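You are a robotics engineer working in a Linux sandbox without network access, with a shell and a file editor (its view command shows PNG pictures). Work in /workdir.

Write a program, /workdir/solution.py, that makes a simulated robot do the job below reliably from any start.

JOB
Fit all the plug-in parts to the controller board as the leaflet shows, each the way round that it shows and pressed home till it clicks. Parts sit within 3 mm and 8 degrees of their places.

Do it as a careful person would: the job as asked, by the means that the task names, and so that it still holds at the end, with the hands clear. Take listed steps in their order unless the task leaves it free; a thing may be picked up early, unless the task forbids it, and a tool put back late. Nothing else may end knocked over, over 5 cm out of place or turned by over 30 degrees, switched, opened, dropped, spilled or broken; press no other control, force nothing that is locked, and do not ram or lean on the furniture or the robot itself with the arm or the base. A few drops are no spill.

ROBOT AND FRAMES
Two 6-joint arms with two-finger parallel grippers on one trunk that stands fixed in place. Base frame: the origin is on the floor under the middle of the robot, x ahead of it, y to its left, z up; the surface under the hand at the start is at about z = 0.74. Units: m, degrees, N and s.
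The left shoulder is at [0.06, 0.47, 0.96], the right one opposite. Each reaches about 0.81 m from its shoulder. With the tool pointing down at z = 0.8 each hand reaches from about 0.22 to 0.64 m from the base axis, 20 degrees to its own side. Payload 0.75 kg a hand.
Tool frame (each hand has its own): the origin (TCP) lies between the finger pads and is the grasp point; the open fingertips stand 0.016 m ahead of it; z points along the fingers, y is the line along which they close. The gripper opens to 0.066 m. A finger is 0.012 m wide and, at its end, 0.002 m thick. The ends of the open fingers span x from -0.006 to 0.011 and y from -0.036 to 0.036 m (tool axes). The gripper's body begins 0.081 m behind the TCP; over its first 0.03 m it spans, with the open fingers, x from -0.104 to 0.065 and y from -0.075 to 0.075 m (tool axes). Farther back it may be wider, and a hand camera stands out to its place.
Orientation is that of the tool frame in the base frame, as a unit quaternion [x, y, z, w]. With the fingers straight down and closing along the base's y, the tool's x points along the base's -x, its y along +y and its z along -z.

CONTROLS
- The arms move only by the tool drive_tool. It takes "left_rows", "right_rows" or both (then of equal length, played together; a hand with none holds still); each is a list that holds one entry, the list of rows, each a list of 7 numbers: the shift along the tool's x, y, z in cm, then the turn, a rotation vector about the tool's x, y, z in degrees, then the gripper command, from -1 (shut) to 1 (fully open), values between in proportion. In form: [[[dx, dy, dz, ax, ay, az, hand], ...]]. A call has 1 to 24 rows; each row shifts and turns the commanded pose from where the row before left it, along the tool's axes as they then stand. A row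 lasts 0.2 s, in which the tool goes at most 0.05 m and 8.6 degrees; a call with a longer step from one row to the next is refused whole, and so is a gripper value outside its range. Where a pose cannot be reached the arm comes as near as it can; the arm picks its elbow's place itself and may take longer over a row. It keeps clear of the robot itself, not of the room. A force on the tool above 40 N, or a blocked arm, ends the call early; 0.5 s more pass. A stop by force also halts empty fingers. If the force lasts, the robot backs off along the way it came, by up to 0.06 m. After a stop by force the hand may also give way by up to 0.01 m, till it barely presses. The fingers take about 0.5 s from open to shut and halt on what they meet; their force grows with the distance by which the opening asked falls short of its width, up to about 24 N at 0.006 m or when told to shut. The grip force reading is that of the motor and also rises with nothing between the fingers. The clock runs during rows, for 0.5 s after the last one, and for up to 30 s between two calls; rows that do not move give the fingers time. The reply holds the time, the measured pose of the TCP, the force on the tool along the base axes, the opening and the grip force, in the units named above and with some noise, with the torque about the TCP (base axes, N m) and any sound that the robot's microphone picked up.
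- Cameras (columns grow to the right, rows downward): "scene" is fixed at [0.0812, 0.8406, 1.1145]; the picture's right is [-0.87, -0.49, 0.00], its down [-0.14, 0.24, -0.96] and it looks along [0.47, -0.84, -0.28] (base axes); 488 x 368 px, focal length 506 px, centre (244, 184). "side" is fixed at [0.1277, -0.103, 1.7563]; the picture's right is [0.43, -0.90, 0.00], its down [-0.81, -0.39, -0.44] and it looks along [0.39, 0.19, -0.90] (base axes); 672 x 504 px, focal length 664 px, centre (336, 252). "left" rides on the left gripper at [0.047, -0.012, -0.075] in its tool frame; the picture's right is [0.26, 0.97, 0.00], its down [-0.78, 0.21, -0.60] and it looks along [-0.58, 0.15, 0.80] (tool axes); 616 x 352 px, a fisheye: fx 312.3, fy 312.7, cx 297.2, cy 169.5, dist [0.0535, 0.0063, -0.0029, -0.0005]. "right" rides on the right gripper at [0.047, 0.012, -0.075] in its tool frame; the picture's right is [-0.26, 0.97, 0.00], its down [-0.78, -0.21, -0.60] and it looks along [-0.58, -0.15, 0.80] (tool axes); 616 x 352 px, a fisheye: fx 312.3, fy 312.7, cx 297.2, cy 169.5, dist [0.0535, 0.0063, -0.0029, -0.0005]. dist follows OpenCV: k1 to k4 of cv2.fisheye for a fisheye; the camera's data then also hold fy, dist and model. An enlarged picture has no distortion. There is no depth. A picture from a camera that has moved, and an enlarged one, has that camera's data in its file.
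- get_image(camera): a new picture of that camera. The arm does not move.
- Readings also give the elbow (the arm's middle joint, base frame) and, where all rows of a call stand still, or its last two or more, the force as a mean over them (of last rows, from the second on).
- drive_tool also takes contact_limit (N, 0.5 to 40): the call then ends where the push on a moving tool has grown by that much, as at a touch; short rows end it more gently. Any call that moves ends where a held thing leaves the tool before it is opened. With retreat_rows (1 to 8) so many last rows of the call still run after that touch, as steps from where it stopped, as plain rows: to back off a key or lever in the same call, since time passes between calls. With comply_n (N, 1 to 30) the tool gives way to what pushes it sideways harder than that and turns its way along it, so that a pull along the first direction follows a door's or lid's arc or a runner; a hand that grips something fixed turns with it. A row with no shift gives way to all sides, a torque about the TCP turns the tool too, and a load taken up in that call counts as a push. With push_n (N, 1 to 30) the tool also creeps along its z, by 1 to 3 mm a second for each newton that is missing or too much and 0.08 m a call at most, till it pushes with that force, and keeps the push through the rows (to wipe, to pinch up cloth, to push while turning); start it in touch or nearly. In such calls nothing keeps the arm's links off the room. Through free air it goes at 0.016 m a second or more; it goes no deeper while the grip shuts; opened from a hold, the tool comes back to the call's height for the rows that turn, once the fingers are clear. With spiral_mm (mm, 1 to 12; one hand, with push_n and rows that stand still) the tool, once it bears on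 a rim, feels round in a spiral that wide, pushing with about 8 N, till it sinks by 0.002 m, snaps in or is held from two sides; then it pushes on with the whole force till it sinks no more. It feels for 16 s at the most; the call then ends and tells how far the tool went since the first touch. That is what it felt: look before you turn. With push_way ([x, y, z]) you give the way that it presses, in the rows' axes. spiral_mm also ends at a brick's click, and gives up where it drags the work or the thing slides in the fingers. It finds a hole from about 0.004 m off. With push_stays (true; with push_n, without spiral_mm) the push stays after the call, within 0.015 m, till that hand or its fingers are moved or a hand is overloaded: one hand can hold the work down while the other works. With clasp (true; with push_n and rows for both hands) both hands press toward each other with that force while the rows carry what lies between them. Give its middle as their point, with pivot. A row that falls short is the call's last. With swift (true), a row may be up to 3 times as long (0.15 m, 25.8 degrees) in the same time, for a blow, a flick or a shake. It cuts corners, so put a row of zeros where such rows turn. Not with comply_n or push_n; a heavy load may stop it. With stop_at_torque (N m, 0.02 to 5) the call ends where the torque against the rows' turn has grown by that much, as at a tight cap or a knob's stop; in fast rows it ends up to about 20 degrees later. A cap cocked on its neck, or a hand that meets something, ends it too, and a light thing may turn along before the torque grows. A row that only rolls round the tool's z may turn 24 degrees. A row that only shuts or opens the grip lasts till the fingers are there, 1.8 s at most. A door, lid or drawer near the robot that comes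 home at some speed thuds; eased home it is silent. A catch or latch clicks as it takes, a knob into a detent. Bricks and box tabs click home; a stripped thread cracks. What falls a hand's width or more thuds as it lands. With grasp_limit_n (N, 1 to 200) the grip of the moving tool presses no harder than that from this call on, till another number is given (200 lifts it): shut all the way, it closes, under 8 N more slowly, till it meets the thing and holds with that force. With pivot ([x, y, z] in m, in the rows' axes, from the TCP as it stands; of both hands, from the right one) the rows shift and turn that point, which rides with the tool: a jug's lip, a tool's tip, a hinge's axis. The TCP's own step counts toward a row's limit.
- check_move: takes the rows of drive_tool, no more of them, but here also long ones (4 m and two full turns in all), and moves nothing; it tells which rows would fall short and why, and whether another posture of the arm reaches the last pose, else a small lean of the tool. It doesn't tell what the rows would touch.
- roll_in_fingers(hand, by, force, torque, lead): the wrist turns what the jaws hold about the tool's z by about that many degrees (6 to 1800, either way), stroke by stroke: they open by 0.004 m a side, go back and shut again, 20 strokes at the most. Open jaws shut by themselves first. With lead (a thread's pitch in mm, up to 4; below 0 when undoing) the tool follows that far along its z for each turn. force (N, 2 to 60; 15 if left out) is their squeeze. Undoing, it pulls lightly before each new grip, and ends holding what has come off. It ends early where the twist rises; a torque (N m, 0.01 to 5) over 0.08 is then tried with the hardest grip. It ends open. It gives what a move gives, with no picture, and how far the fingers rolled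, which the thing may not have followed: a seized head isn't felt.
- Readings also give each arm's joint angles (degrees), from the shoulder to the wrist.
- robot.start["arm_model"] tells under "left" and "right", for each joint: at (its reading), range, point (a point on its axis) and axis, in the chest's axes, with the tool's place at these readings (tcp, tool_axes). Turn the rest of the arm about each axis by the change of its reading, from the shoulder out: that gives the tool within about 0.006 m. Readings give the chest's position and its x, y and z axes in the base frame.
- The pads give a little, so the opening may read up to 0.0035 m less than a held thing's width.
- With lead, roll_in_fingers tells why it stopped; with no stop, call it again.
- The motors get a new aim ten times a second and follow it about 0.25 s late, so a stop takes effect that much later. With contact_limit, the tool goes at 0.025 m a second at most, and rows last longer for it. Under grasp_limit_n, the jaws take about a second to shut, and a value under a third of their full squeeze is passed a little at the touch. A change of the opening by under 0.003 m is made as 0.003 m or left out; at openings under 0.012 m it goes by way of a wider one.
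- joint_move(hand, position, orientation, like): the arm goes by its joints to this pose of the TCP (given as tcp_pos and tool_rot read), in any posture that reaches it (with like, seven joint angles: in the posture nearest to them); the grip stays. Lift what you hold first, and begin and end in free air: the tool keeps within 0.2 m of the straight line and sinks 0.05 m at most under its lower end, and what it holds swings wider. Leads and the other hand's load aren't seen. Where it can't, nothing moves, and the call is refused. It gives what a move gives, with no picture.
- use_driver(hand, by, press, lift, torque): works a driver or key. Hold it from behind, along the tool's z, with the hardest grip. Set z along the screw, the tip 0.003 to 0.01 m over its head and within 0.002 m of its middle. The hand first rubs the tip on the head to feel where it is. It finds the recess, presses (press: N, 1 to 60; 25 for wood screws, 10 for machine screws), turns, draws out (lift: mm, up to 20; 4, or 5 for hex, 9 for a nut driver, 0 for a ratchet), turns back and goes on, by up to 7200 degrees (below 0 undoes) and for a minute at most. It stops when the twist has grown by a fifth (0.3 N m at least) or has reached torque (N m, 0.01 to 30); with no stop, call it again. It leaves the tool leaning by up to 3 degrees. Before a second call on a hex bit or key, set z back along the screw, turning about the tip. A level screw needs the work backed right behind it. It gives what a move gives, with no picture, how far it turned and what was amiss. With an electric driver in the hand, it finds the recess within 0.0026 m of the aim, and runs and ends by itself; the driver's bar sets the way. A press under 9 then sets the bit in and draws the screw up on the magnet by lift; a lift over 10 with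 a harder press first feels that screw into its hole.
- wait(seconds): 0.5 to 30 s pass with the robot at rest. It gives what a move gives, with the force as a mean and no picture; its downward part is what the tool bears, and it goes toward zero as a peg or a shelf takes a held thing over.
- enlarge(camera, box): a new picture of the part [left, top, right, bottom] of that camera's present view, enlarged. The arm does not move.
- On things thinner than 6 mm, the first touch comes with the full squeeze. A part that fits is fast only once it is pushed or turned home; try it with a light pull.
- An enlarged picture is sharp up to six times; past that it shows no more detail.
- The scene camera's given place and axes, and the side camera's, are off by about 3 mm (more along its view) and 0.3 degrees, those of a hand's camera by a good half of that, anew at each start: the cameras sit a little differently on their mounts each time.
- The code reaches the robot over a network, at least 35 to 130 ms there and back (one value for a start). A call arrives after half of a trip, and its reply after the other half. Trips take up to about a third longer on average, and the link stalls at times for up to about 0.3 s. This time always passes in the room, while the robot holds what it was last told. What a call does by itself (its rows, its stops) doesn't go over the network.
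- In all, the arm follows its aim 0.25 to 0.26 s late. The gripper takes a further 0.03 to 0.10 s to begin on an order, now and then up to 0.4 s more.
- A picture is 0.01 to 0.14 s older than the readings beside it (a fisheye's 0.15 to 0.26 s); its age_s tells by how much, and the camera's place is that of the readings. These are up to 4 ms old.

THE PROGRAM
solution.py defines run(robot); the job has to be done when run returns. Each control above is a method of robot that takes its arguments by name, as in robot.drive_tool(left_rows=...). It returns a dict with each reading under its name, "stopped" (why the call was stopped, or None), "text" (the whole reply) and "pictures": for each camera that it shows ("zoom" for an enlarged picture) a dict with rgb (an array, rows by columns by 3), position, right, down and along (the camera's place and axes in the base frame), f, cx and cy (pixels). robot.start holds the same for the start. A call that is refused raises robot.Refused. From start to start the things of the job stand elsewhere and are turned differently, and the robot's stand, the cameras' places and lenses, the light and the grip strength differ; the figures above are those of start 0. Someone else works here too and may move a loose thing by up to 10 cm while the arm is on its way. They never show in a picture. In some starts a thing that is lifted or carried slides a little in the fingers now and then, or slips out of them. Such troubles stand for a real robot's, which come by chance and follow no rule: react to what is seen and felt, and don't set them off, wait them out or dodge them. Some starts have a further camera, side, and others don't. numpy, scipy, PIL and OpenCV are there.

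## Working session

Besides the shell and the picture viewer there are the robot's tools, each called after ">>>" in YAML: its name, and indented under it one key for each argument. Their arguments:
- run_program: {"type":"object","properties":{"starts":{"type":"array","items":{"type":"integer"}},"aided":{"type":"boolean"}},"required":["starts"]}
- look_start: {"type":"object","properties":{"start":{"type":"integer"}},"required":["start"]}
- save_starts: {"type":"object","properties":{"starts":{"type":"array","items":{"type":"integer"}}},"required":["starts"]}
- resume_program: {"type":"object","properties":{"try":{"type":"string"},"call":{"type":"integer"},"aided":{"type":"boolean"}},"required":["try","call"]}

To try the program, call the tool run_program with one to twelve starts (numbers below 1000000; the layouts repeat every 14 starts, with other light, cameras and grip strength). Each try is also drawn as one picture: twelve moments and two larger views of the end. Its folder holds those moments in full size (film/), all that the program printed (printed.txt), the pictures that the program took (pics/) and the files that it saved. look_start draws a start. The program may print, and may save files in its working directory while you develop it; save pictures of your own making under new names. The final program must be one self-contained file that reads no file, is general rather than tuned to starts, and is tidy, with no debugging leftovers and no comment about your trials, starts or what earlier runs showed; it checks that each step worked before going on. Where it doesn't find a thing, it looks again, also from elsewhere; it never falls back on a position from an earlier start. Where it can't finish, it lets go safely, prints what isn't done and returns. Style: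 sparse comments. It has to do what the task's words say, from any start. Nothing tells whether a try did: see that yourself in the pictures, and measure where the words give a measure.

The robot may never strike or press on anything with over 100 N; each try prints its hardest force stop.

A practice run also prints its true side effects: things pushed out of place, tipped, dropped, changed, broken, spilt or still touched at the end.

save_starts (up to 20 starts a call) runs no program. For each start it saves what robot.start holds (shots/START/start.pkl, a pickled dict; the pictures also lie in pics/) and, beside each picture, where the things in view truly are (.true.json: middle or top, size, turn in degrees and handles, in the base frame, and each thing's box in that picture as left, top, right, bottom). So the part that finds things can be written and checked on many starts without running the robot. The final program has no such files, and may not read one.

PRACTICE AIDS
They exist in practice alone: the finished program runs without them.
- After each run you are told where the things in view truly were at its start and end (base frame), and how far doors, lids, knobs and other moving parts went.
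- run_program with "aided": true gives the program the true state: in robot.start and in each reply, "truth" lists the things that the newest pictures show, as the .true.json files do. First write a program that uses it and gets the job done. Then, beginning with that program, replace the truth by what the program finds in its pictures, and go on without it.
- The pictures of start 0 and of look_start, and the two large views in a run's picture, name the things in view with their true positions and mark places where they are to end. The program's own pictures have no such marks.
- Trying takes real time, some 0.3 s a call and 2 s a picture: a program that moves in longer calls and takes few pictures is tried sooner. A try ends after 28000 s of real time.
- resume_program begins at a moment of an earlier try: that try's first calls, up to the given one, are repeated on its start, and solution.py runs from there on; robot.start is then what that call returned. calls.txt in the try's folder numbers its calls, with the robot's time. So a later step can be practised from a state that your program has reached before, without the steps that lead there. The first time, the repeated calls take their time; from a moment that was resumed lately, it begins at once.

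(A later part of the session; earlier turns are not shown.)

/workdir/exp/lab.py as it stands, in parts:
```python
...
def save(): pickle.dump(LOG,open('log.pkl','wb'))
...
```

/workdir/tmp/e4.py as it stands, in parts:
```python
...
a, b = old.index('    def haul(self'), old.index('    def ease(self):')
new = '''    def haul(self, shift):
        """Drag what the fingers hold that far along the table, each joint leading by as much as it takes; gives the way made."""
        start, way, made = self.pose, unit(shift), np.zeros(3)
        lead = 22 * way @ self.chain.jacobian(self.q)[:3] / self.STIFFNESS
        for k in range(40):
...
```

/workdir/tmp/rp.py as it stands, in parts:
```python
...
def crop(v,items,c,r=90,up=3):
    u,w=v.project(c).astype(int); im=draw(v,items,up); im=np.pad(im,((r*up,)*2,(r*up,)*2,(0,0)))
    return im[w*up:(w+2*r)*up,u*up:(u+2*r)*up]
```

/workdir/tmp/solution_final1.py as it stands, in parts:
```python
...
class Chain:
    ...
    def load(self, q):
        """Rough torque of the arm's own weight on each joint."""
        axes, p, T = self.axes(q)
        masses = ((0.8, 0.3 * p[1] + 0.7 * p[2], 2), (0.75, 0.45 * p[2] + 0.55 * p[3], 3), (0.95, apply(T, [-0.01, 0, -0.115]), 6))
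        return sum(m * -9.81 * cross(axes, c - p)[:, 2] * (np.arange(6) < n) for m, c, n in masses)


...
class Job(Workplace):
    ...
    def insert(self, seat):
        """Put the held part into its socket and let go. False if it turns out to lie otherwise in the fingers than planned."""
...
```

View /workdir/tmp/a.png

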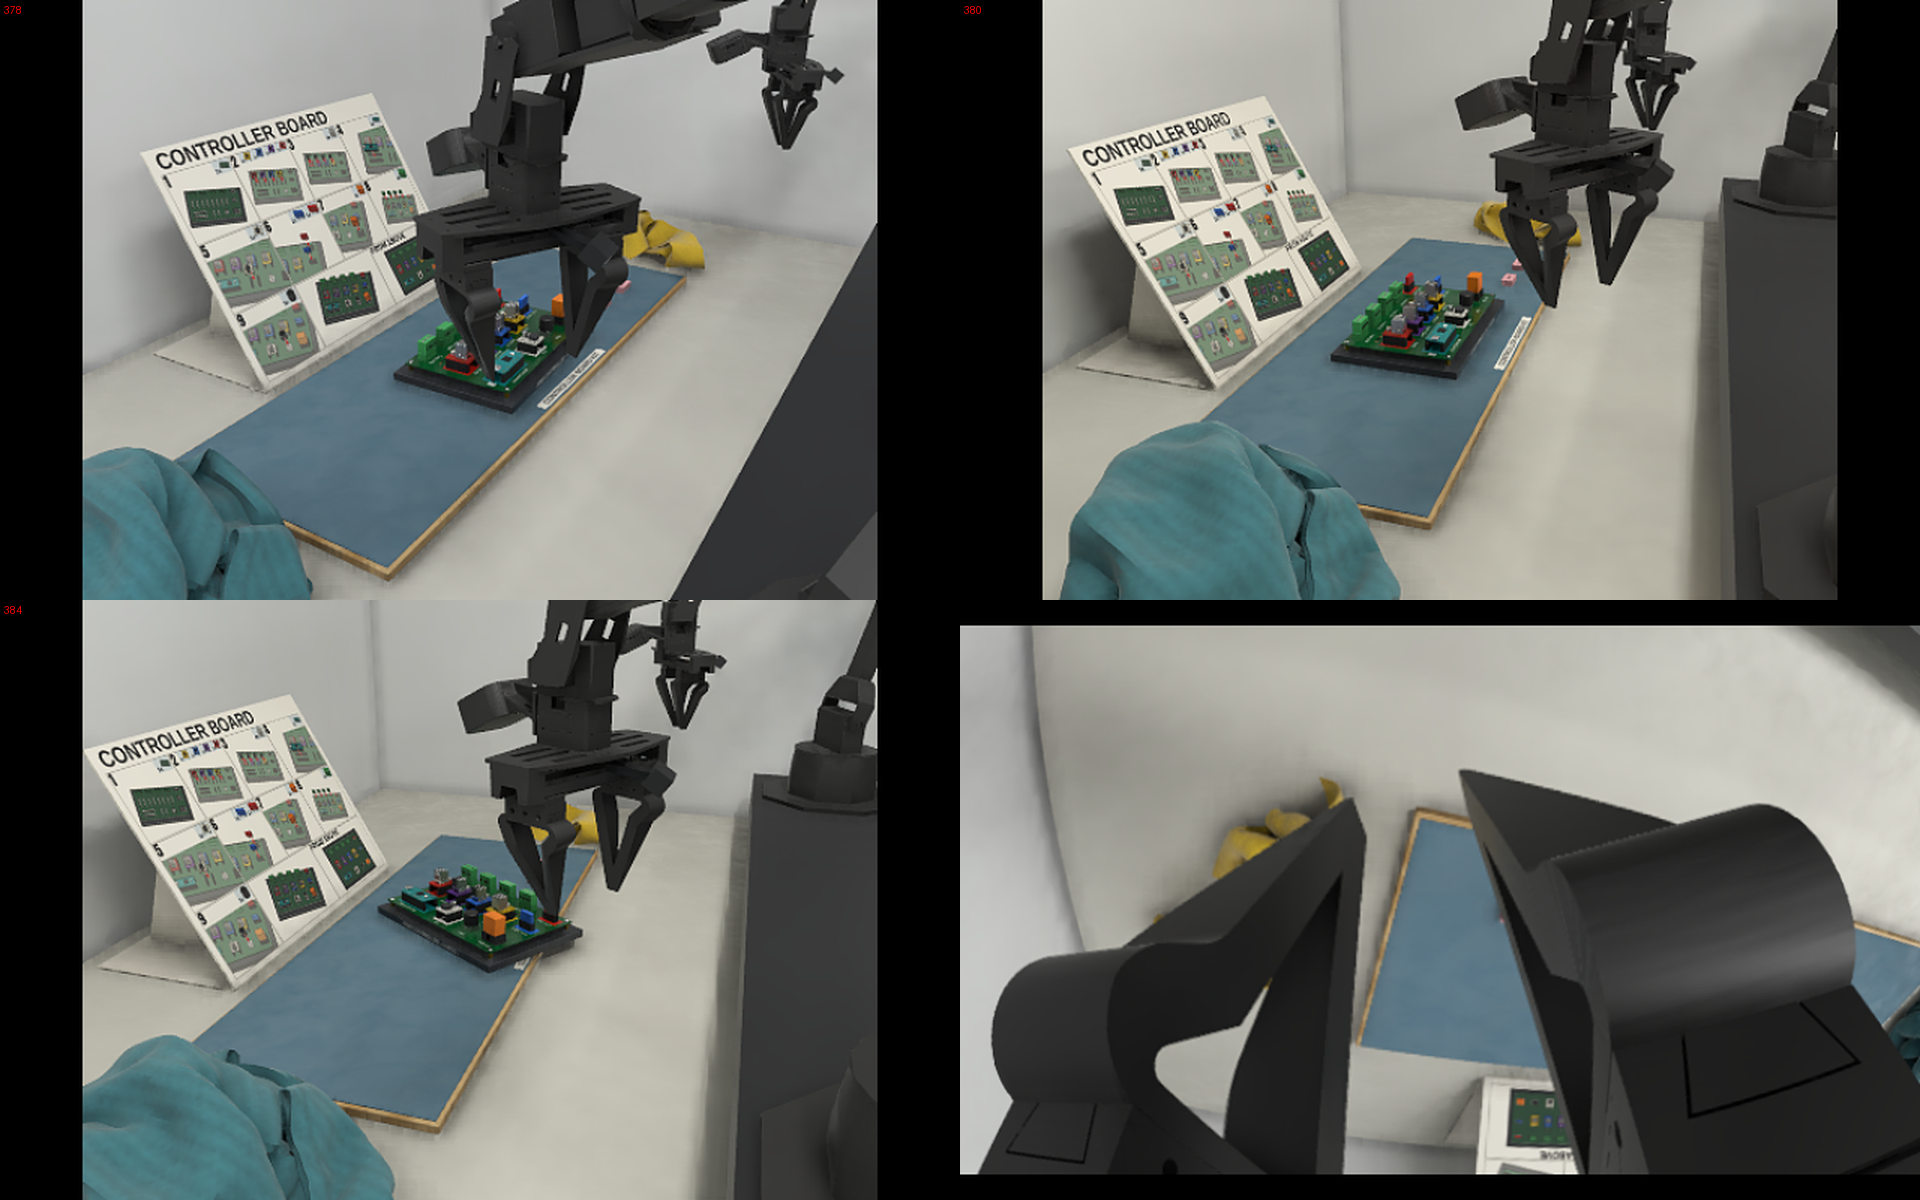

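>>> run_program:
  starts: [382,387,389,390,391]

```text
start 382: the program ran to its end; ended at 2256 s after 1310 calls; force stops 0; side effects: none; picture: runs/044_start382/film.png
truly, at the start (base frame, m): controller board middle [0.576, 0.007, 0.772], turned -176.0 degrees; red driver module middle [0.64, 0.38, 0.759], turned 158.0 degrees; heat sink middle [0.594, 0.297, 0.76], turned 157.0 degrees; green terminal plug middle [0.448, 0.317, 0.758], turned 68.0 degrees; purple driver module middle [0.52, 0.34, 0.759], turned -111.0 degrees; heat sink middle [0.546, 0.255, 0.76], turned -127.0 degrees; green terminal plug middle [0.438, 0.148, 0.758], turned 22.0 degrees; blue driver module middle [0.637, 0.22, 0.759], turned 26.0 degrees; heat sink middle [0.515, 0.232, 0.76], turned 167.0 degrees; green terminal plug middle [0.482, 0.18, 0.758], turned 71.0 degrees; yellow driver module middle [0.674, 0.149, 0.759], turned -16.0 degrees; heat sink middle [0.613, 0.174, 0.76], turned -108.0 degrees; green terminal plug middle [0.437, -0.121, 0.758], turned -148.0 degrees; teal processor module middle [0.606, -0.141, 0.759], turned 18.0 degrees; white regulator module middle [0.52, -0.26, 0.761], turned 121.0 degrees; orange relay middle [0.526, -0.13, 0.76], turned 158.0 degrees
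truly, at the end (base frame, m): controller board middle [0.571, -0.005, 0.772], turned -178.0 degrees; red driver module middle [0.651, -0.007, 0.784], turned -178.0 degrees; heat sink middle [0.571, -0.009, 0.797], turned 3.0 degrees; green terminal plug middle [0.573, -0.058, 0.788], turned 2.0 degrees; purple driver module middle [0.611, -0.009, 0.784], turned -178.0 degrees; heat sink middle [0.611, -0.007, 0.797], turned -178.0 degrees; green terminal plug middle [0.653, -0.055, 0.788], turned 3.0 degrees; blue driver module middle [0.571, -0.011, 0.784], turned -177.0 degrees; heat sink middle [0.651, -0.005, 0.797], turned -177.0 degrees; green terminal plug middle [0.613, -0.056, 0.788], turned 2.0 degrees; yellow driver module middle [0.531, -0.012, 0.784], turned -177.0 degrees; heat sink middle [0.531, -0.01, 0.797], turned -178.0 degrees; green terminal plug middle [0.533, -0.06, 0.788], turned -178.0 degrees; teal processor module middle [0.636, 0.041, 0.785], turned -178.0 degrees; white regulator module middle [0.571, 0.038, 0.786], turned -178.0 degrees; orange relay middle [0.485, 0.034, 0.793], turned -177.0 degrees

start 387: the program ran to its end; ended at 2556 s after 1441 calls; force stops 1, the hardest at 42 N; side effects: none; picture: runs/044_start387/film.png
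truly, at the start (base frame, m): controller board middle [0.576, 0.049, 0.772], turned -178.0 degrees; red driver module middle [0.575, 0.305, 0.759], turned 111.0 degrees; heat sink middle [0.666, 0.384, 0.76], turned 178.0 degrees; green terminal plug middle [0.466, 0.27, 0.758], turned 155.0 degrees; purple driver module middle [0.626, 0.376, 0.759], turned 102.0 degrees; heat sink middle [0.514, 0.256, 0.76], turned -130.0 degrees; green terminal plug middle [0.348, 0.356, 0.746], turned -147.0 degrees; blue driver module middle [0.586, -0.084, 0.759], turned -174.0 degrees; heat sink middle [0.649, 0.192, 0.76], turned -1.0 degrees; green terminal plug middle [0.425, 0.238, 0.758], turned -165.0 degrees; yellow driver module middle [0.602, 0.176, 0.759], turned 73.0 degrees; heat sink middle [0.606, 0.239, 0.76], turned -170.0 degrees; green terminal plug middle [0.435, 0.319, 0.758], turned 171.0 degrees; teal processor module middle [0.559, -0.151, 0.759], turned 6.0 degrees; white regulator module middle [0.721, -0.211, 0.749], turned 171.0 degrees; orange relay middle [0.502, -0.12, 0.76], turned 133.0 degrees
truly, at the end (base frame, m): controller board middle [0.546, 0.064, 0.772], turned -173.0 degrees; red driver module middle [0.626, 0.067, 0.784], turned -172.0 degrees; heat sink middle [0.546, 0.06, 0.797], turned -174.0 degrees; green terminal plug middle [0.552, 0.011, 0.788], turned 7.0 degrees; purple driver module middle [0.586, 0.063, 0.784], turned -173.0 degrees; heat sink middle [0.507, 0.055, 0.797], turned 6.0 degrees; green terminal plug middle [0.631, 0.02, 0.788], turned 7.0 degrees; blue driver module middle [0.546, 0.058, 0.784], turned -173.0 degrees; heat sink middle [0.626, 0.069, 0.797], turned 7.0 degrees; green terminal plug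 middle [0.512, 0.006, 0.788], turned 7.0 degrees; yellow driver module middle [0.507, 0.053, 0.784], turned -174.0 degrees; heat sink middle [0.586, 0.065, 0.797], turned -174.0 degrees; green terminal plug middle [0.592, 0.016, 0.788], turned 7.0 degrees; teal processor module middle [0.607, 0.114, 0.784], turned -173.0 degrees; white regulator module middle [0.543, 0.107, 0.786], turned -173.0 degrees; orange relay middle [0.457, 0.097, 0.793], turned -172.0 degrees

start 389: the program ran to its end; ended at 2702 s after 1579 calls; force stops 0; side effects: none; picture: runs/044_start389/film.png
truly, at the start (base frame, m): controller board middle [0.577, 0.017, 0.772], turned 3.0 degrees; red driver module middle [0.727, 0.352, 0.747], turned -16.0 degrees; heat sink middle [0.693, 0.409, 0.748], turned -93.0 degrees; green terminal plug middle [0.491, 0.256, 0.758], turned -160.0 degrees; purple driver module middle [0.575, 0.396, 0.759], turned 28.0 degrees; heat sink middle [0.507, 0.306, 0.76], turned -167.0 degrees; green terminal plug middle [0.393, 0.388, 0.746], turned 0.0 degrees; blue driver module middle [0.59, 0.205, 0.759], turned -87.0 degrees; heat sink middle [0.515, 0.21, 0.76], turned 54.0 degrees; green terminal plug middle [0.495, 0.157, 0.758], turned 111.0 degrees; yellow driver module middle [0.607, 0.16, 0.759], turned 171.0 degrees; heat sink middle [0.669, 0.166, 0.76], turned -151.0 degrees; green terminal plug middle [0.432, 0.004, 0.758], turned 11.0 degrees; teal processor module middle [0.675, -0.169, 0.759], turned -81.0 degrees; white regulator module middle [0.54, -0.27, 0.761], turned -104.0 degrees; orange relay middle [0.615, -0.09, 0.76], turned 169.0 degrees
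truly, at the end (base frame, m): controller board middle [0.541, 0.029, 0.772], turned 6.0 degrees; red driver module middle [0.461, 0.026, 0.784], turned 6.0 degrees; heat sink middle [0.501, 0.028, 0.797], turned -178.0 degrees; green terminal plug middle [0.496, 0.077, 0.788], turned 6.0 degrees; purple driver module middle [0.501, 0.03, 0.784], turned 6.0 degrees; heat sink middle [0.581, 0.037, 0.797], turned 6.0 degrees; green terminal plug middle [0.456, 0.073, 0.788], turned 5.0 degrees; blue driver module middle [0.541, 0.035, 0.784], turned 5.0 degrees; heat sink middle [0.461, 0.024, 0.797], turned -174.0 degrees; green terminal plug middle [0.536, 0.081, 0.788], turned 6.0 degrees; yellow driver module middle [0.581, 0.039, 0.784], turned 6.0 degrees; heat sink middle [0.541, 0.033, 0.797], turned -173.0 degrees; green terminal plug middle [0.576, 0.085, 0.788], turned 6.0 degrees; teal processor module middle [0.48, -0.021, 0.784], turned 6.0 degrees; white regulator module middle [0.544, -0.014, 0.786], turned 5.0 degrees; orange relay middle [0.629, -0.006, 0.793], turned -174.0 degrees

start 390: the program ran to its end; ended at 2495 s after 1456 calls; force stops 0; side effects: none; picture: runs/044_start390/film.png
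truly, at the start (base frame, m): controller board middle [0.55, -0.009, 0.772], turned 173.0 degrees; red driver module middle [0.708, 0.265, 0.747], turned -51.0 degrees; heat sink middle [0.52, 0.299, 0.76], turned 27.0 degrees; green terminal plug middle [0.446, 0.301, 0.758], turned -97.0 degrees; purple driver module middle [0.527, 0.361, 0.759], turned -22.0 degrees; heat sink middle [0.602, 0.286, 0.76], turned 84.0 degrees; green terminal plug middle [0.265, 0.347, 0.746], turned 0.0 degrees; blue driver module middle [0.515, 0.122, 0.759], turned -16.0 degrees; heat sink middle [0.579, 0.229, 0.76], turned -101.0 degrees; green terminal plug middle [0.441, 0.116, 0.758], turned 106.0 degrees; yellow driver module middle [0.589, 0.141, 0.759], turned 167.0 degrees; heat sink middle [0.528, 0.186, 0.76], turned 105.0 degrees; green terminal plug middle [0.45, 0.154, 0.758], turned 165.0 degrees; teal processor module middle [0.52, -0.162, 0.759], turned 29.0 degrees; white regulator module middle [0.723, -0.269, 0.749], turned -160.0 degrees; orange relay middle [0.58, -0.172, 0.76], turned -177.0 degrees
truly, at the end (base frame, m): controller board middle [0.514, -0.025, 0.772], turned 172.0 degrees; red driver module middle [0.593, -0.042, 0.784], turned 172.0 degrees; heat sink middle [0.514, -0.029, 0.797], turned 171.0 degrees; green terminal plug middle [0.547, -0.083, 0.788], turned -8.0 degrees; purple driver module middle [0.553, -0.037, 0.784], turned 171.0 degrees; heat sink middle [0.474, -0.024, 0.797], turned 172.0 degrees; green terminal plug middle [0.507, -0.078, 0.788], turned -8.0 degrees; blue driver module middle [0.513, -0.031, 0.784], turned 172.0 degrees; heat sink middle [0.553, -0.035, 0.797], turned 172.0 degrees; green terminal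 plug middle [0.586, -0.089, 0.788], turned -7.0 degrees; yellow driver module middle [0.474, -0.026, 0.784], turned 173.0 degrees; heat sink middle [0.593, -0.04, 0.797], turned -8.0 degrees; green terminal plug middle [0.468, -0.072, 0.788], turned 172.0 degrees; teal processor module middle [0.586, 0.008, 0.785], turned 172.0 degrees; white regulator module middle [0.522, 0.017, 0.786], turned 172.0 degrees; orange relay middle [0.436, 0.028, 0.793], turned -7.0 degrees

start 391: the program ran to its end; ended at 2375 s after 1385 calls; force stops 0; side effects: none; picture: runs/044_start391/film.png
truly, at the start (base frame, m): controller board middle [0.559, 0.03, 0.772], turned -90.0 degrees; red driver module middle [0.533, 0.394, 0.759], turned 131.0 degrees; heat sink middle [0.573, 0.313, 0.76], turned -24.0 degrees; green terminal plug middle [0.447, 0.145, 0.758], turned 106.0 degrees; purple driver module middle [0.686, 0.402, 0.754], turned -38.0 degrees; heat sink middle [0.605, 0.389, 0.76], turned -137.0 degrees; green terminal plug middle [0.424, 0.079, 0.758], turned 144.0 degrees; blue driver module middle [0.678, 0.16, 0.759], turned 140.0 degrees; heat sink middle [0.54, 0.232, 0.76], turned 145.0 degrees; green terminal plug middle [0.382, -0.024, 0.75], turned -107.0 degrees; yellow driver module middle [0.668, 0.074, 0.759], turned 94.0 degrees; heat sink middle [0.601, 0.174, 0.76], turned -75.0 degrees; green terminal plug middle [0.44, 0.239, 0.758], turned -117.0 degrees; teal processor module middle [0.51, -0.116, 0.759], turned -10.0 degrees; white regulator module middle [0.588, -0.296, 0.761], turned -77.0 degrees; orange relay middle [0.688, -0.179, 0.76], turned -88.0 degrees
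truly, at the end (base frame, m): controller board middle [0.524, 0.016, 0.772], turned -89.0 degrees; red driver module middle [0.529, 0.097, 0.784], turned -89.0 degrees; heat sink middle [0.527, 0.096, 0.797], turned -90.0 degrees; green terminal plug middle [0.578, -0.023, 0.788], turned -89.0 degrees; purple driver module middle [0.53, 0.057, 0.784], turned -90.0 degrees; heat sink middle [0.528, 0.016, 0.797], turned 91.0 degrees; green terminal plug middle [0.577, 0.017, 0.788], turned -89.0 degrees; blue driver module middle [0.53, 0.017, 0.784], turned -89.0 degrees; heat sink middle [0.529, -0.024, 0.797], turned -89.0 degrees; green terminal plug middle [0.577, 0.057, 0.788], turned 91.0 degrees; yellow driver module middle [0.531, -0.024, 0.784], turned -90.0 degrees; heat sink middle [0.528, 0.057, 0.797], turned -89.0 degrees; green terminal plug middle [0.576, 0.097, 0.788], turned 90.0 degrees; teal processor module middle [0.48, 0.083, 0.784], turned -89.0 degrees; white regulator module middle [0.481, 0.018, 0.786], turned -89.0 degrees; orange relay middle [0.482, -0.068, 0.793], turned 91.0 degrees
```

```bash
cd /workdir; cmp solution.py tmp/solution_final1.py && echo same; for d in runs/044_*; do echo "== $d: $(wc -c < $d/printed.txt) bytes printed"; cat $d/printed.txt; done; cat runs/044_start387/pics/$(ls runs/044_start387/pics | grep zoom.json | head -1); echo; python3 - <<'EOF'
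import glob, numpy as np
from PIL import Image, ImageDraw
ims=[]
for d in sorted(glob.glob('runs/044_*')):
    im=Image.open(sorted(glob.glob(d+'/film/*'))[-1]).convert('RGB').crop((110,60,530,360)).resize((700,500),Image.LANCZOS); ImageDraw.Draw(im).text((4,4),d[-3:],fill='red'); ims.append(np.asarray(im))
ims.append(0*ims[0])
Image.fromarray(np.vstack([np.hstack(ims[:3]),np.hstack(ims[3:])])).save('tmp/a.png')
EOF
```

```text
same
== runs/044_start382: 0 bytes printed
== runs/044_start387: 0 bytes printed
== runs/044_start389: 0 bytes printed
== runs/044_start390: 0 bytes printed
== runs/044_start391: 0 bytes printed
{"position": [0.399, 0.1078, 1.073], "right": [-0.5102, 0.7861, -0.349], "down": [0.7641, 0.6005, 0.2355], "along": [0.3948, -0.1465, -0.907], "f": 536.7, "cx": 380.8, "cy": 354.0, "age_s": 0.234}
```

View /workdir/tmp/a.png

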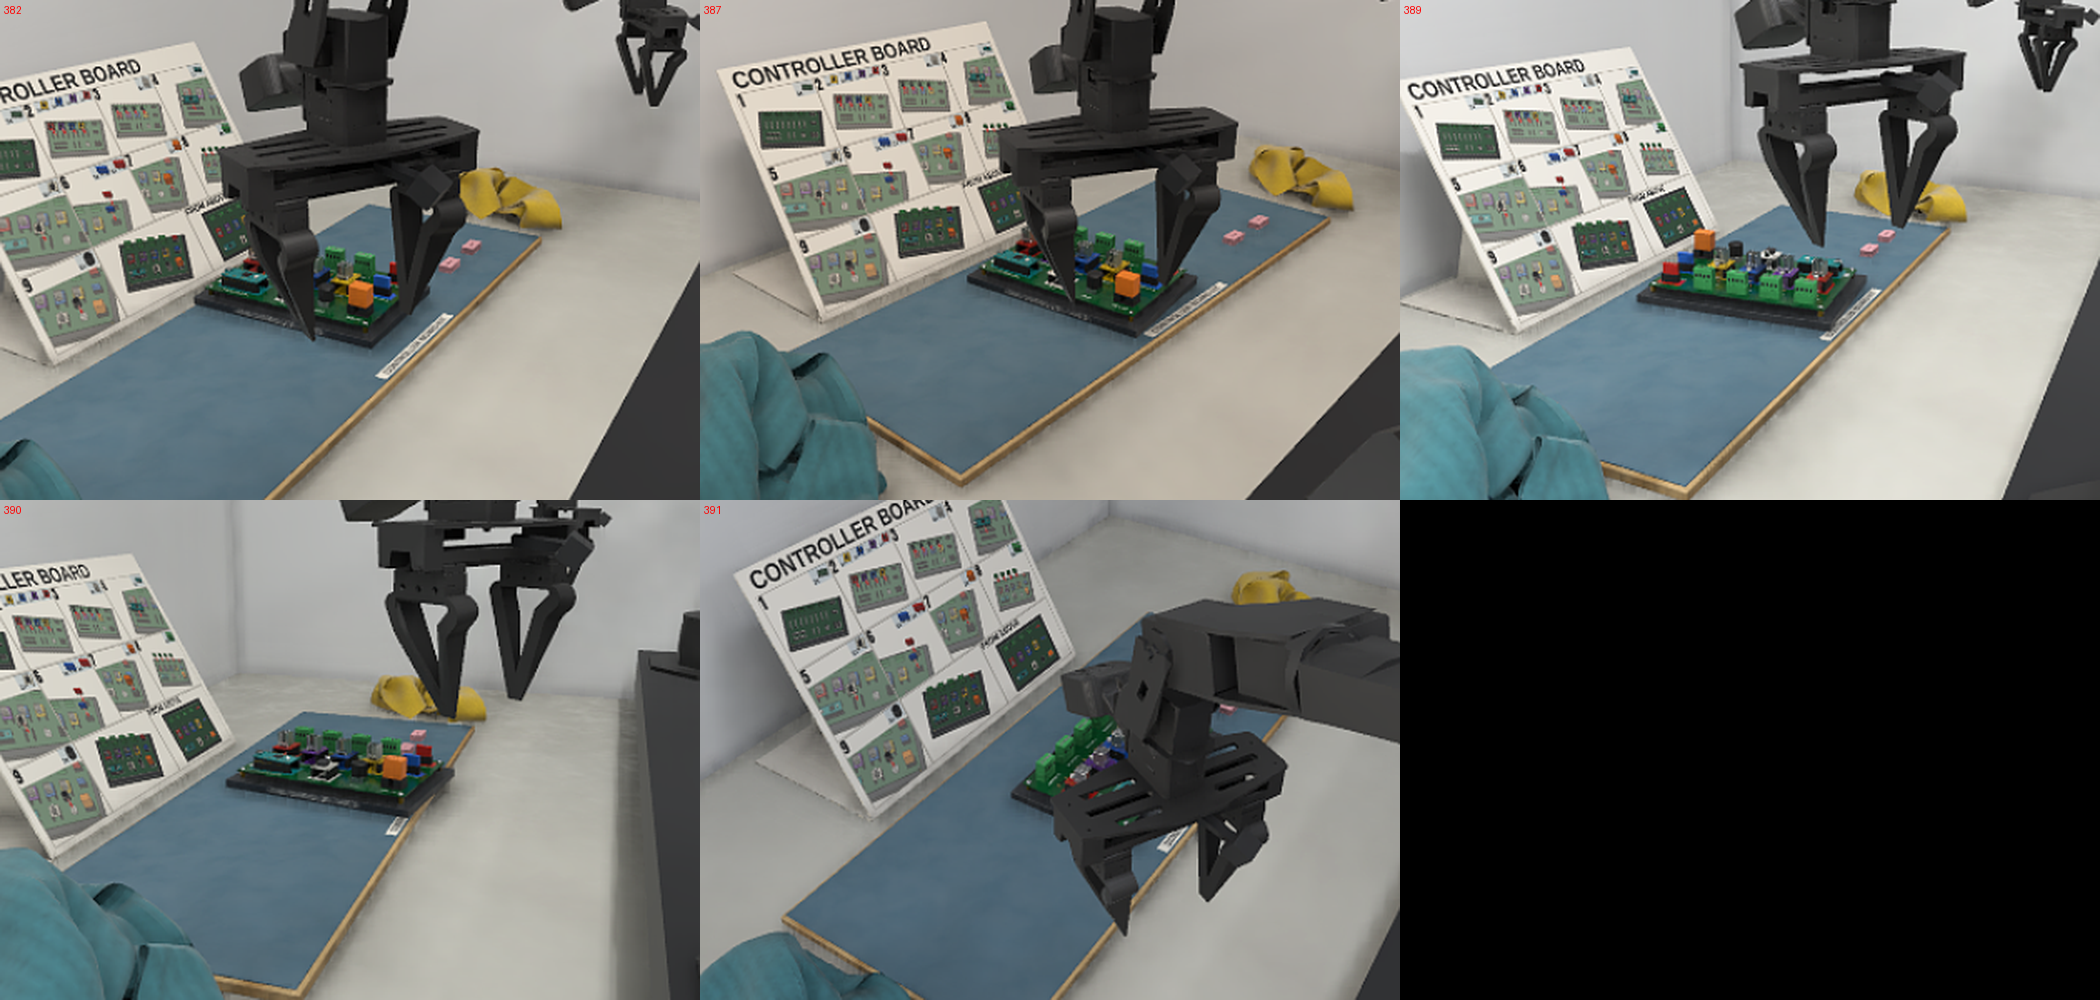

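```bash
cd /workdir && cat > tmp/seq.py <<'EOF'
import glob, os, json, numpy as np
from PIL import Image, ImageDraw
def pics(d):
    out = []
    times = {int(l.split()[0]): (float(l.split()[1]), l.split()[3]) for l in open(d + '/calls.txt')}
    for p in sorted(glob.glob(d + '/pics/*_zoom.png'), key=lambda p: int(os.path.basename(p).split('_')[0])):
        j = json.load(open(p[:-4] + '.json')); n = int(os.path.basename(p).split('_')[0])
        out.append(dict(path=p, n=n, t=times.get(n, (0,))[0], **j))
    return out, times
def sheet(items, cols, size, name):
    W = Image.new('RGB', (cols * size, -(-len(items) // cols) * size))
    for k, (p, label) in enumerate(items):
        im = Image.open(p).convert('RGB').resize((size, size), Image.LANCZOS); dr = ImageDraw.Draw(im); dr.rectangle((0, 0, 6 * len(label) + 4, 12), fill='black'); dr.text((2, 0), label, fill='yellow')
        W.paste(im, (k % cols * size, k // cols * size))
    W.save(name)
if __name__ == '__main__':
    for d in sorted(glob.glob('runs/04[34]_*')):
        P, times = pics(d)
        wide = [(k, int(p['t'])) for k, p in enumerate(P) if p['f'] < 850 and p['position'][2] > 0.93]
        print(d[-3:], len(P), 'joint_moves at', [int(t) for t, c in times.values() if c == 'joint_move'][2:], 'wide late:', [w for w in wide if w[0] > 36])
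EOF
python3 tmp/seq.py
```

```text
378 241 joint_moves at [] wide late: [(41, 273), (48, 332), (49, 372), (56, 425), (57, 462), (104, 985), (108, 1018), (119, 1114)]
380 239 joint_moves at [] wide late: [(41, 271), (42, 312), (51, 396), (106, 1002), (110, 1028), (112, 1036), (116, 1058), (120, 1079), (122, 1090)]
383 258 joint_moves at [1258] wide late: [(63, 505), (87, 758), (139, 1365), (140, 1369), (141, 1372), (145, 1388), (149, 1401), (151, 1414), (152, 1426), (153, 1429), (154, 1432), (155, 1436), (156, 1449), (157, 1452), (158, 1455), (159, 1459), (160, 1462), (161, 1474), (162, 1476), (163, 1482), (164, 1486), (165, 1491), (166, 1494), (167, 1498), (168, 1499), (169, 1507), (170, 1516), (171, 1521), (183, 1630), (238, 2203)]
384 227 joint_moves at [] wide late: [(51, 426), (95, 892), (111, 1046), (149, 1490)]
385 272 joint_moves at [1515] wide late: [(41, 293), (48, 369), (49, 408), (123, 1247), (125, 1282), (131, 1354), (163, 1709), (167, 1736)]
382 220 joint_moves at [] wide late: [(87, 826), (112, 1095), (217, 0), (218, 0), (219, 0)]
387 243 joint_moves at [1018, 2439] wide late: [(98, 1071), (134, 1477), (142, 1552), (154, 1654), (176, 1898), (242, 0)]
389 283 joint_moves at [341, 591] wide late: [(41, 261), (42, 344), (48, 418), (49, 423), (50, 429), (54, 460), (58, 487), (62, 500), (79, 686), (80, 692), (81, 699), (129, 1229), (141, 1325), (282, 0)]
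390 255 joint_moves at [] wide late: [(145, 1410), (217, 2232)]
391 252 joint_moves at [] wide late: [(41, 274), (48, 337), (55, 397), (56, 449), (103, 935), (107, 966), (176, 1634), (197, 1867)]
```

```bash
cd /workdir && python3 - <<'EOF'
import sys; sys.path.insert(0,'tmp')
from seq import *
it=[]
for d,ks in (('runs/044_start389',list(range(43,67))+list(range(72,88))),('runs/043_start383',list(range(126,153))+list(range(170,183)))):
    P,_=pics(d); it+=[(P[k]['path'],'%s:%d'%(d[-3:],k)) for k in ks]
sheet(it,10,190,'tmp/a.png')
for d in sorted(glob.glob('runs/04[34]_*')):
    P,_=pics(d)
    print(d[-3:], [(k,int(p['f']),round(p['position'][2],2)) for k,p in enumerate(P) if k>38 and p['f']<760 and p['position'][2]>0.95][:14], 'survey f', [int(p['f']) for p in P[22:25]])
EOF
```

```text
378 [(41, 539, 1.02), (48, 540, 1.02), (49, 543, 0.96), (56, 539, 1.03), (57, 542, 0.97), (104, 543, 1.03), (108, 543, 1.03), (119, 540, 1.0)] survey f [539, 540, 540]
380 [(41, 541, 1.03), (42, 542, 0.97), (51, 540, 1.02), (106, 541, 1.03), (110, 542, 1.01), (112, 541, 1.01), (116, 541, 1.02), (120, 539, 1.02), (122, 538, 1.01)] survey f [540, 538, 542]
383 [(63, 545, 1.03), (87, 541, 1.02), (139, 541, 1.01), (140, 582, 0.99), (141, 569, 0.99), (145, 537, 1.02), (149, 541, 1.02), (151, 537, 1.02), (152, 540, 1.0), (153, 540, 1.0), (154, 541, 1.0), (155, 542, 1.0), (156, 541, 1.0), (157, 541, 1.0)] survey f [542, 541, 542]
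384 [(51, 543, 0.97), (95, 540, 1.02)] survey f [538, 542, 540]
385 [(41, 541, 1.03), (48, 541, 1.03), (49, 544, 0.97), (131, 540, 1.01), (163, 541, 1.02), (167, 541, 1.03)] survey f [540, 541, 542]
382 [(87, 542, 1.02), (112, 543, 1.01), (217, 545, 0.97), (218, 538, 1.06), (219, 546, 0.98)] survey f [539, 540, 540]
387 [(98, 543, 1.02), (134, 542, 1.02), (142, 541, 1.0), (242, 544, 0.97)] survey f [544, 538, 540]
389 [(41, 543, 1.03), (42, 543, 0.98), (48, 539, 1.02), (49, 569, 1.0), (50, 570, 0.99), (54, 542, 1.02), (58, 541, 1.01), (62, 539, 1.02), (79, 541, 1.01), (80, 564, 0.99), (81, 570, 0.98), (129, 541, 1.02), (282, 544, 0.97)] survey f [542, 539, 542]
390 [(145, 539, 1.03), (217, 544, 1.02)] survey f [542, 541, 540]
391 [(41, 540, 1.04), (48, 540, 1.02), (55, 543, 1.03), (56, 542, 0.95), (103, 538, 1.02), (107, 541, 1.02)] survey f [538, 540, 538]
```

View /workdir/tmp/a.png

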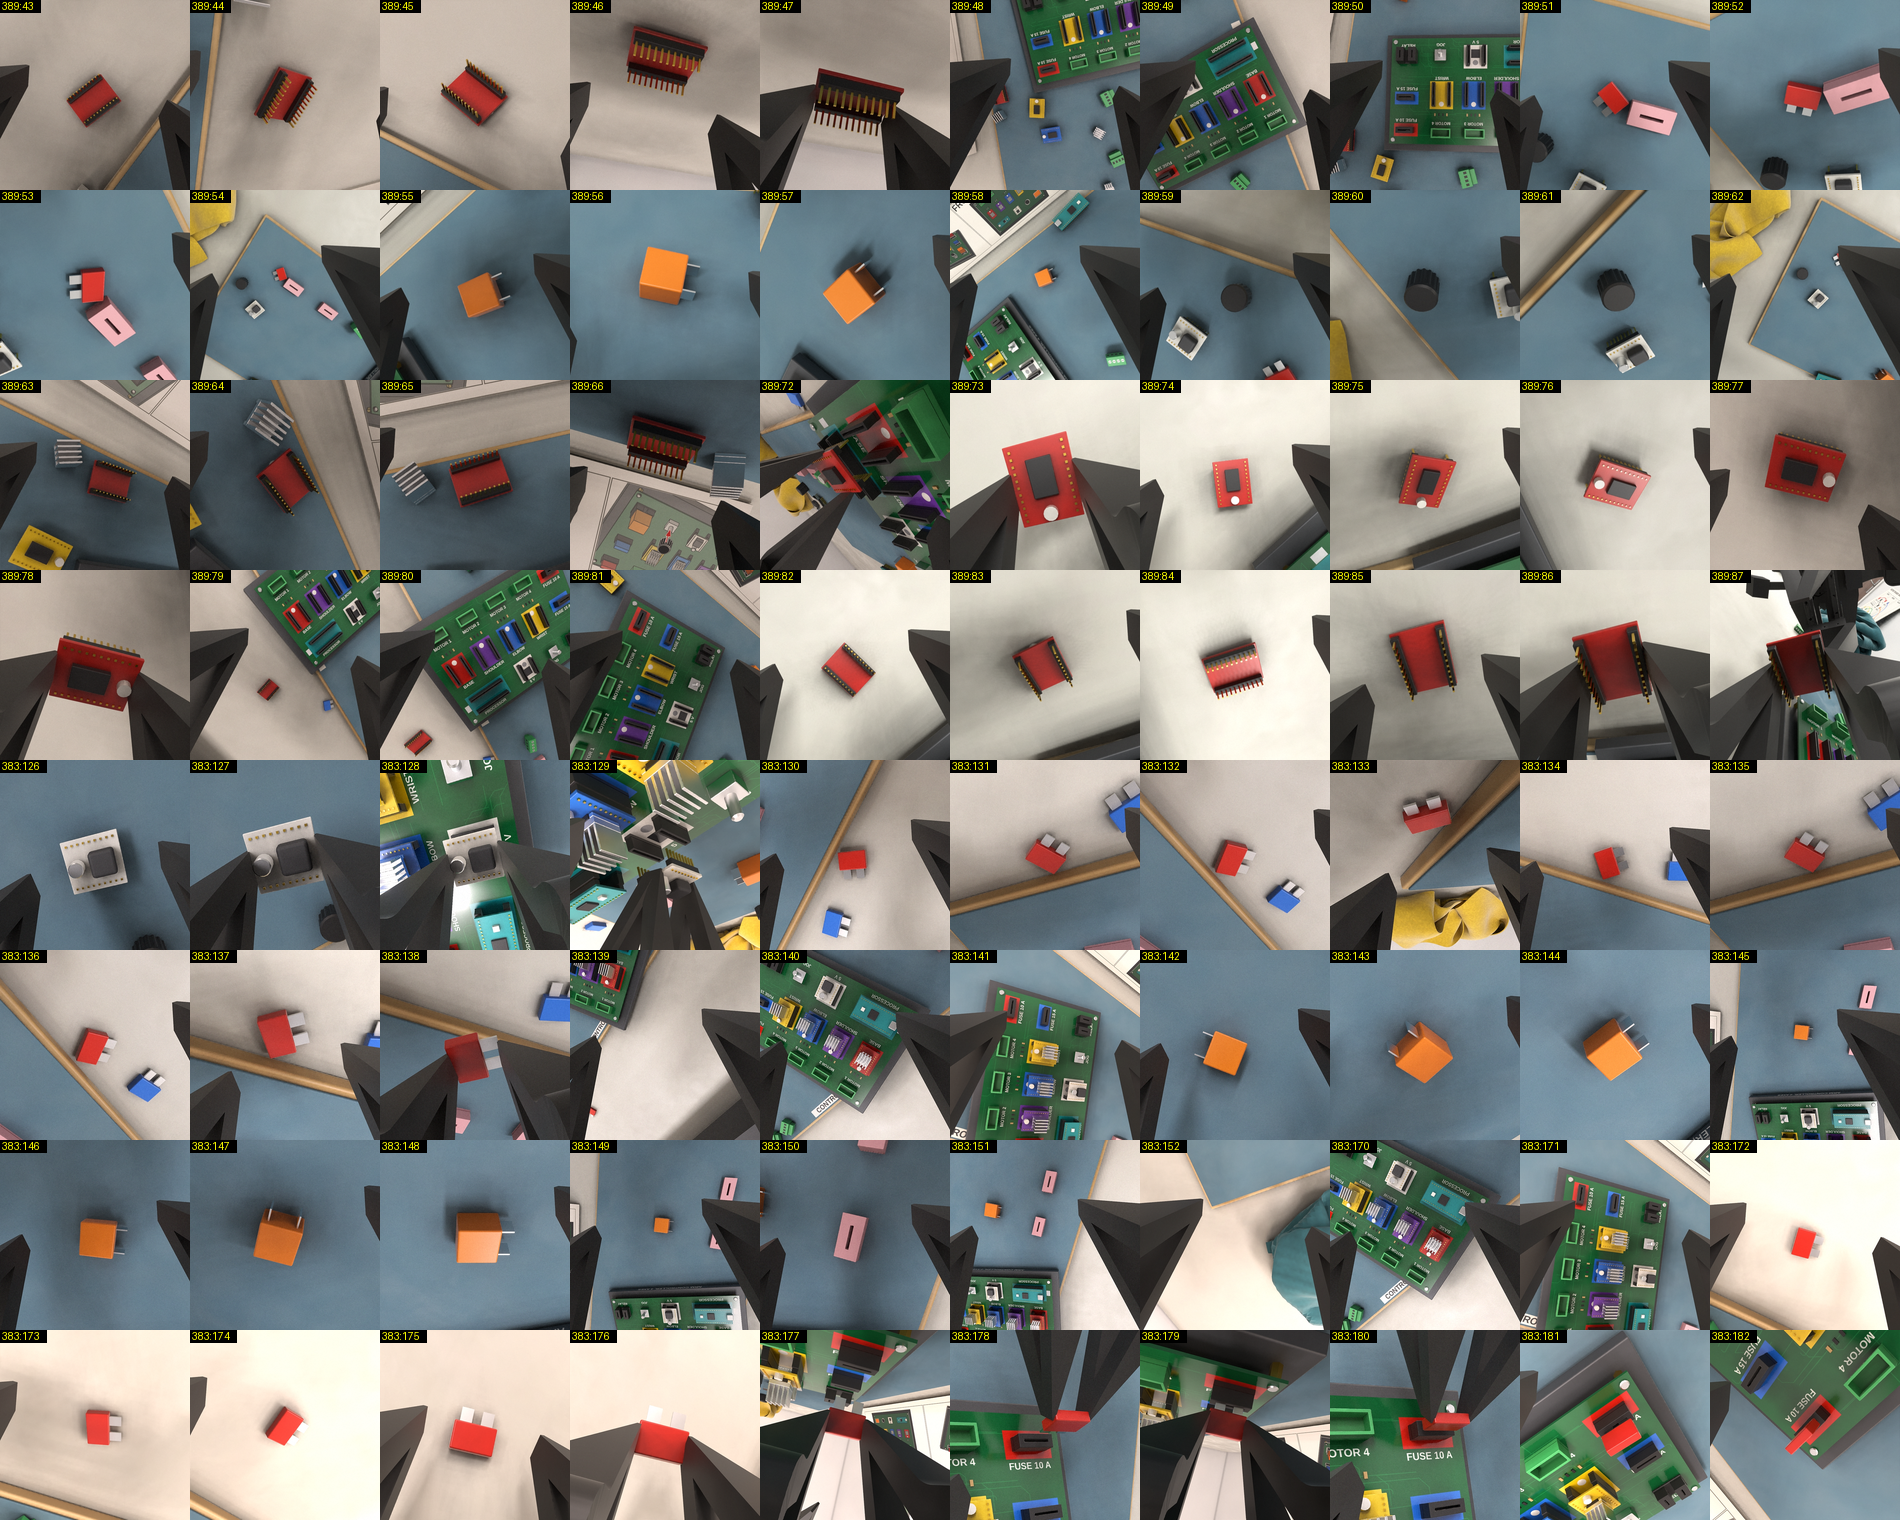

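```bash
cd /workdir && python3 - <<'EOF'
import sys; sys.path.insert(0,'tmp')
from seq import *
it=[]
for d in sorted(glob.glob('runs/04[34]_*')):
    P,_=pics(d); s=int(d[-3:])
    for k,p in enumerate(P):
        if k>39 and p['f']<560 and p['position'][2]>0.995 and not (s==383 and 135<k<175) and not (s==389 and k<90):
            it+=[(P[j]['path'],'%d:%d'%(s,j)) for j in (k-2,k-1,k)]
print(len(it)); sheet(it,15,130,'tmp/a.png')
it=[]
for s in (384,387,391,383):
    d=glob.glob('runs/04[34]_start%d'%s)[0]; P,_=pics(d)
    good=[]
    for k in range(len(P)-45,len(P)):
        a=np.asarray(Image.open(P[k]['path']).convert('RGB').resize((200,200))).astype(int); r,g,b=a[...,0],a[...,1],a[...,2]
        red=((r>1.9*g)&(r>1.9*b)&(r>90)).sum(); blue=((b>1.5*g)&(b>2*r)&(b>90)).sum(); yel=((r>1.8*b)&(g>1.8*b)&(g>110)&(g>0.75*r)).sum()
        good.append((min(red,4*blue+100,4*yel+100)*(1+(k>len(P)-25)),k))
    it+=[(P[k]['path'],'%d:%d/%d'%(s,k,len(P))) for k in sorted(k for _,k in sorted(good)[-5:])]+[(P[-1]['path'],'%d:last'%s)]
sheet(it,6,300,'tmp/b.png')
EOF
```

```text
108
```

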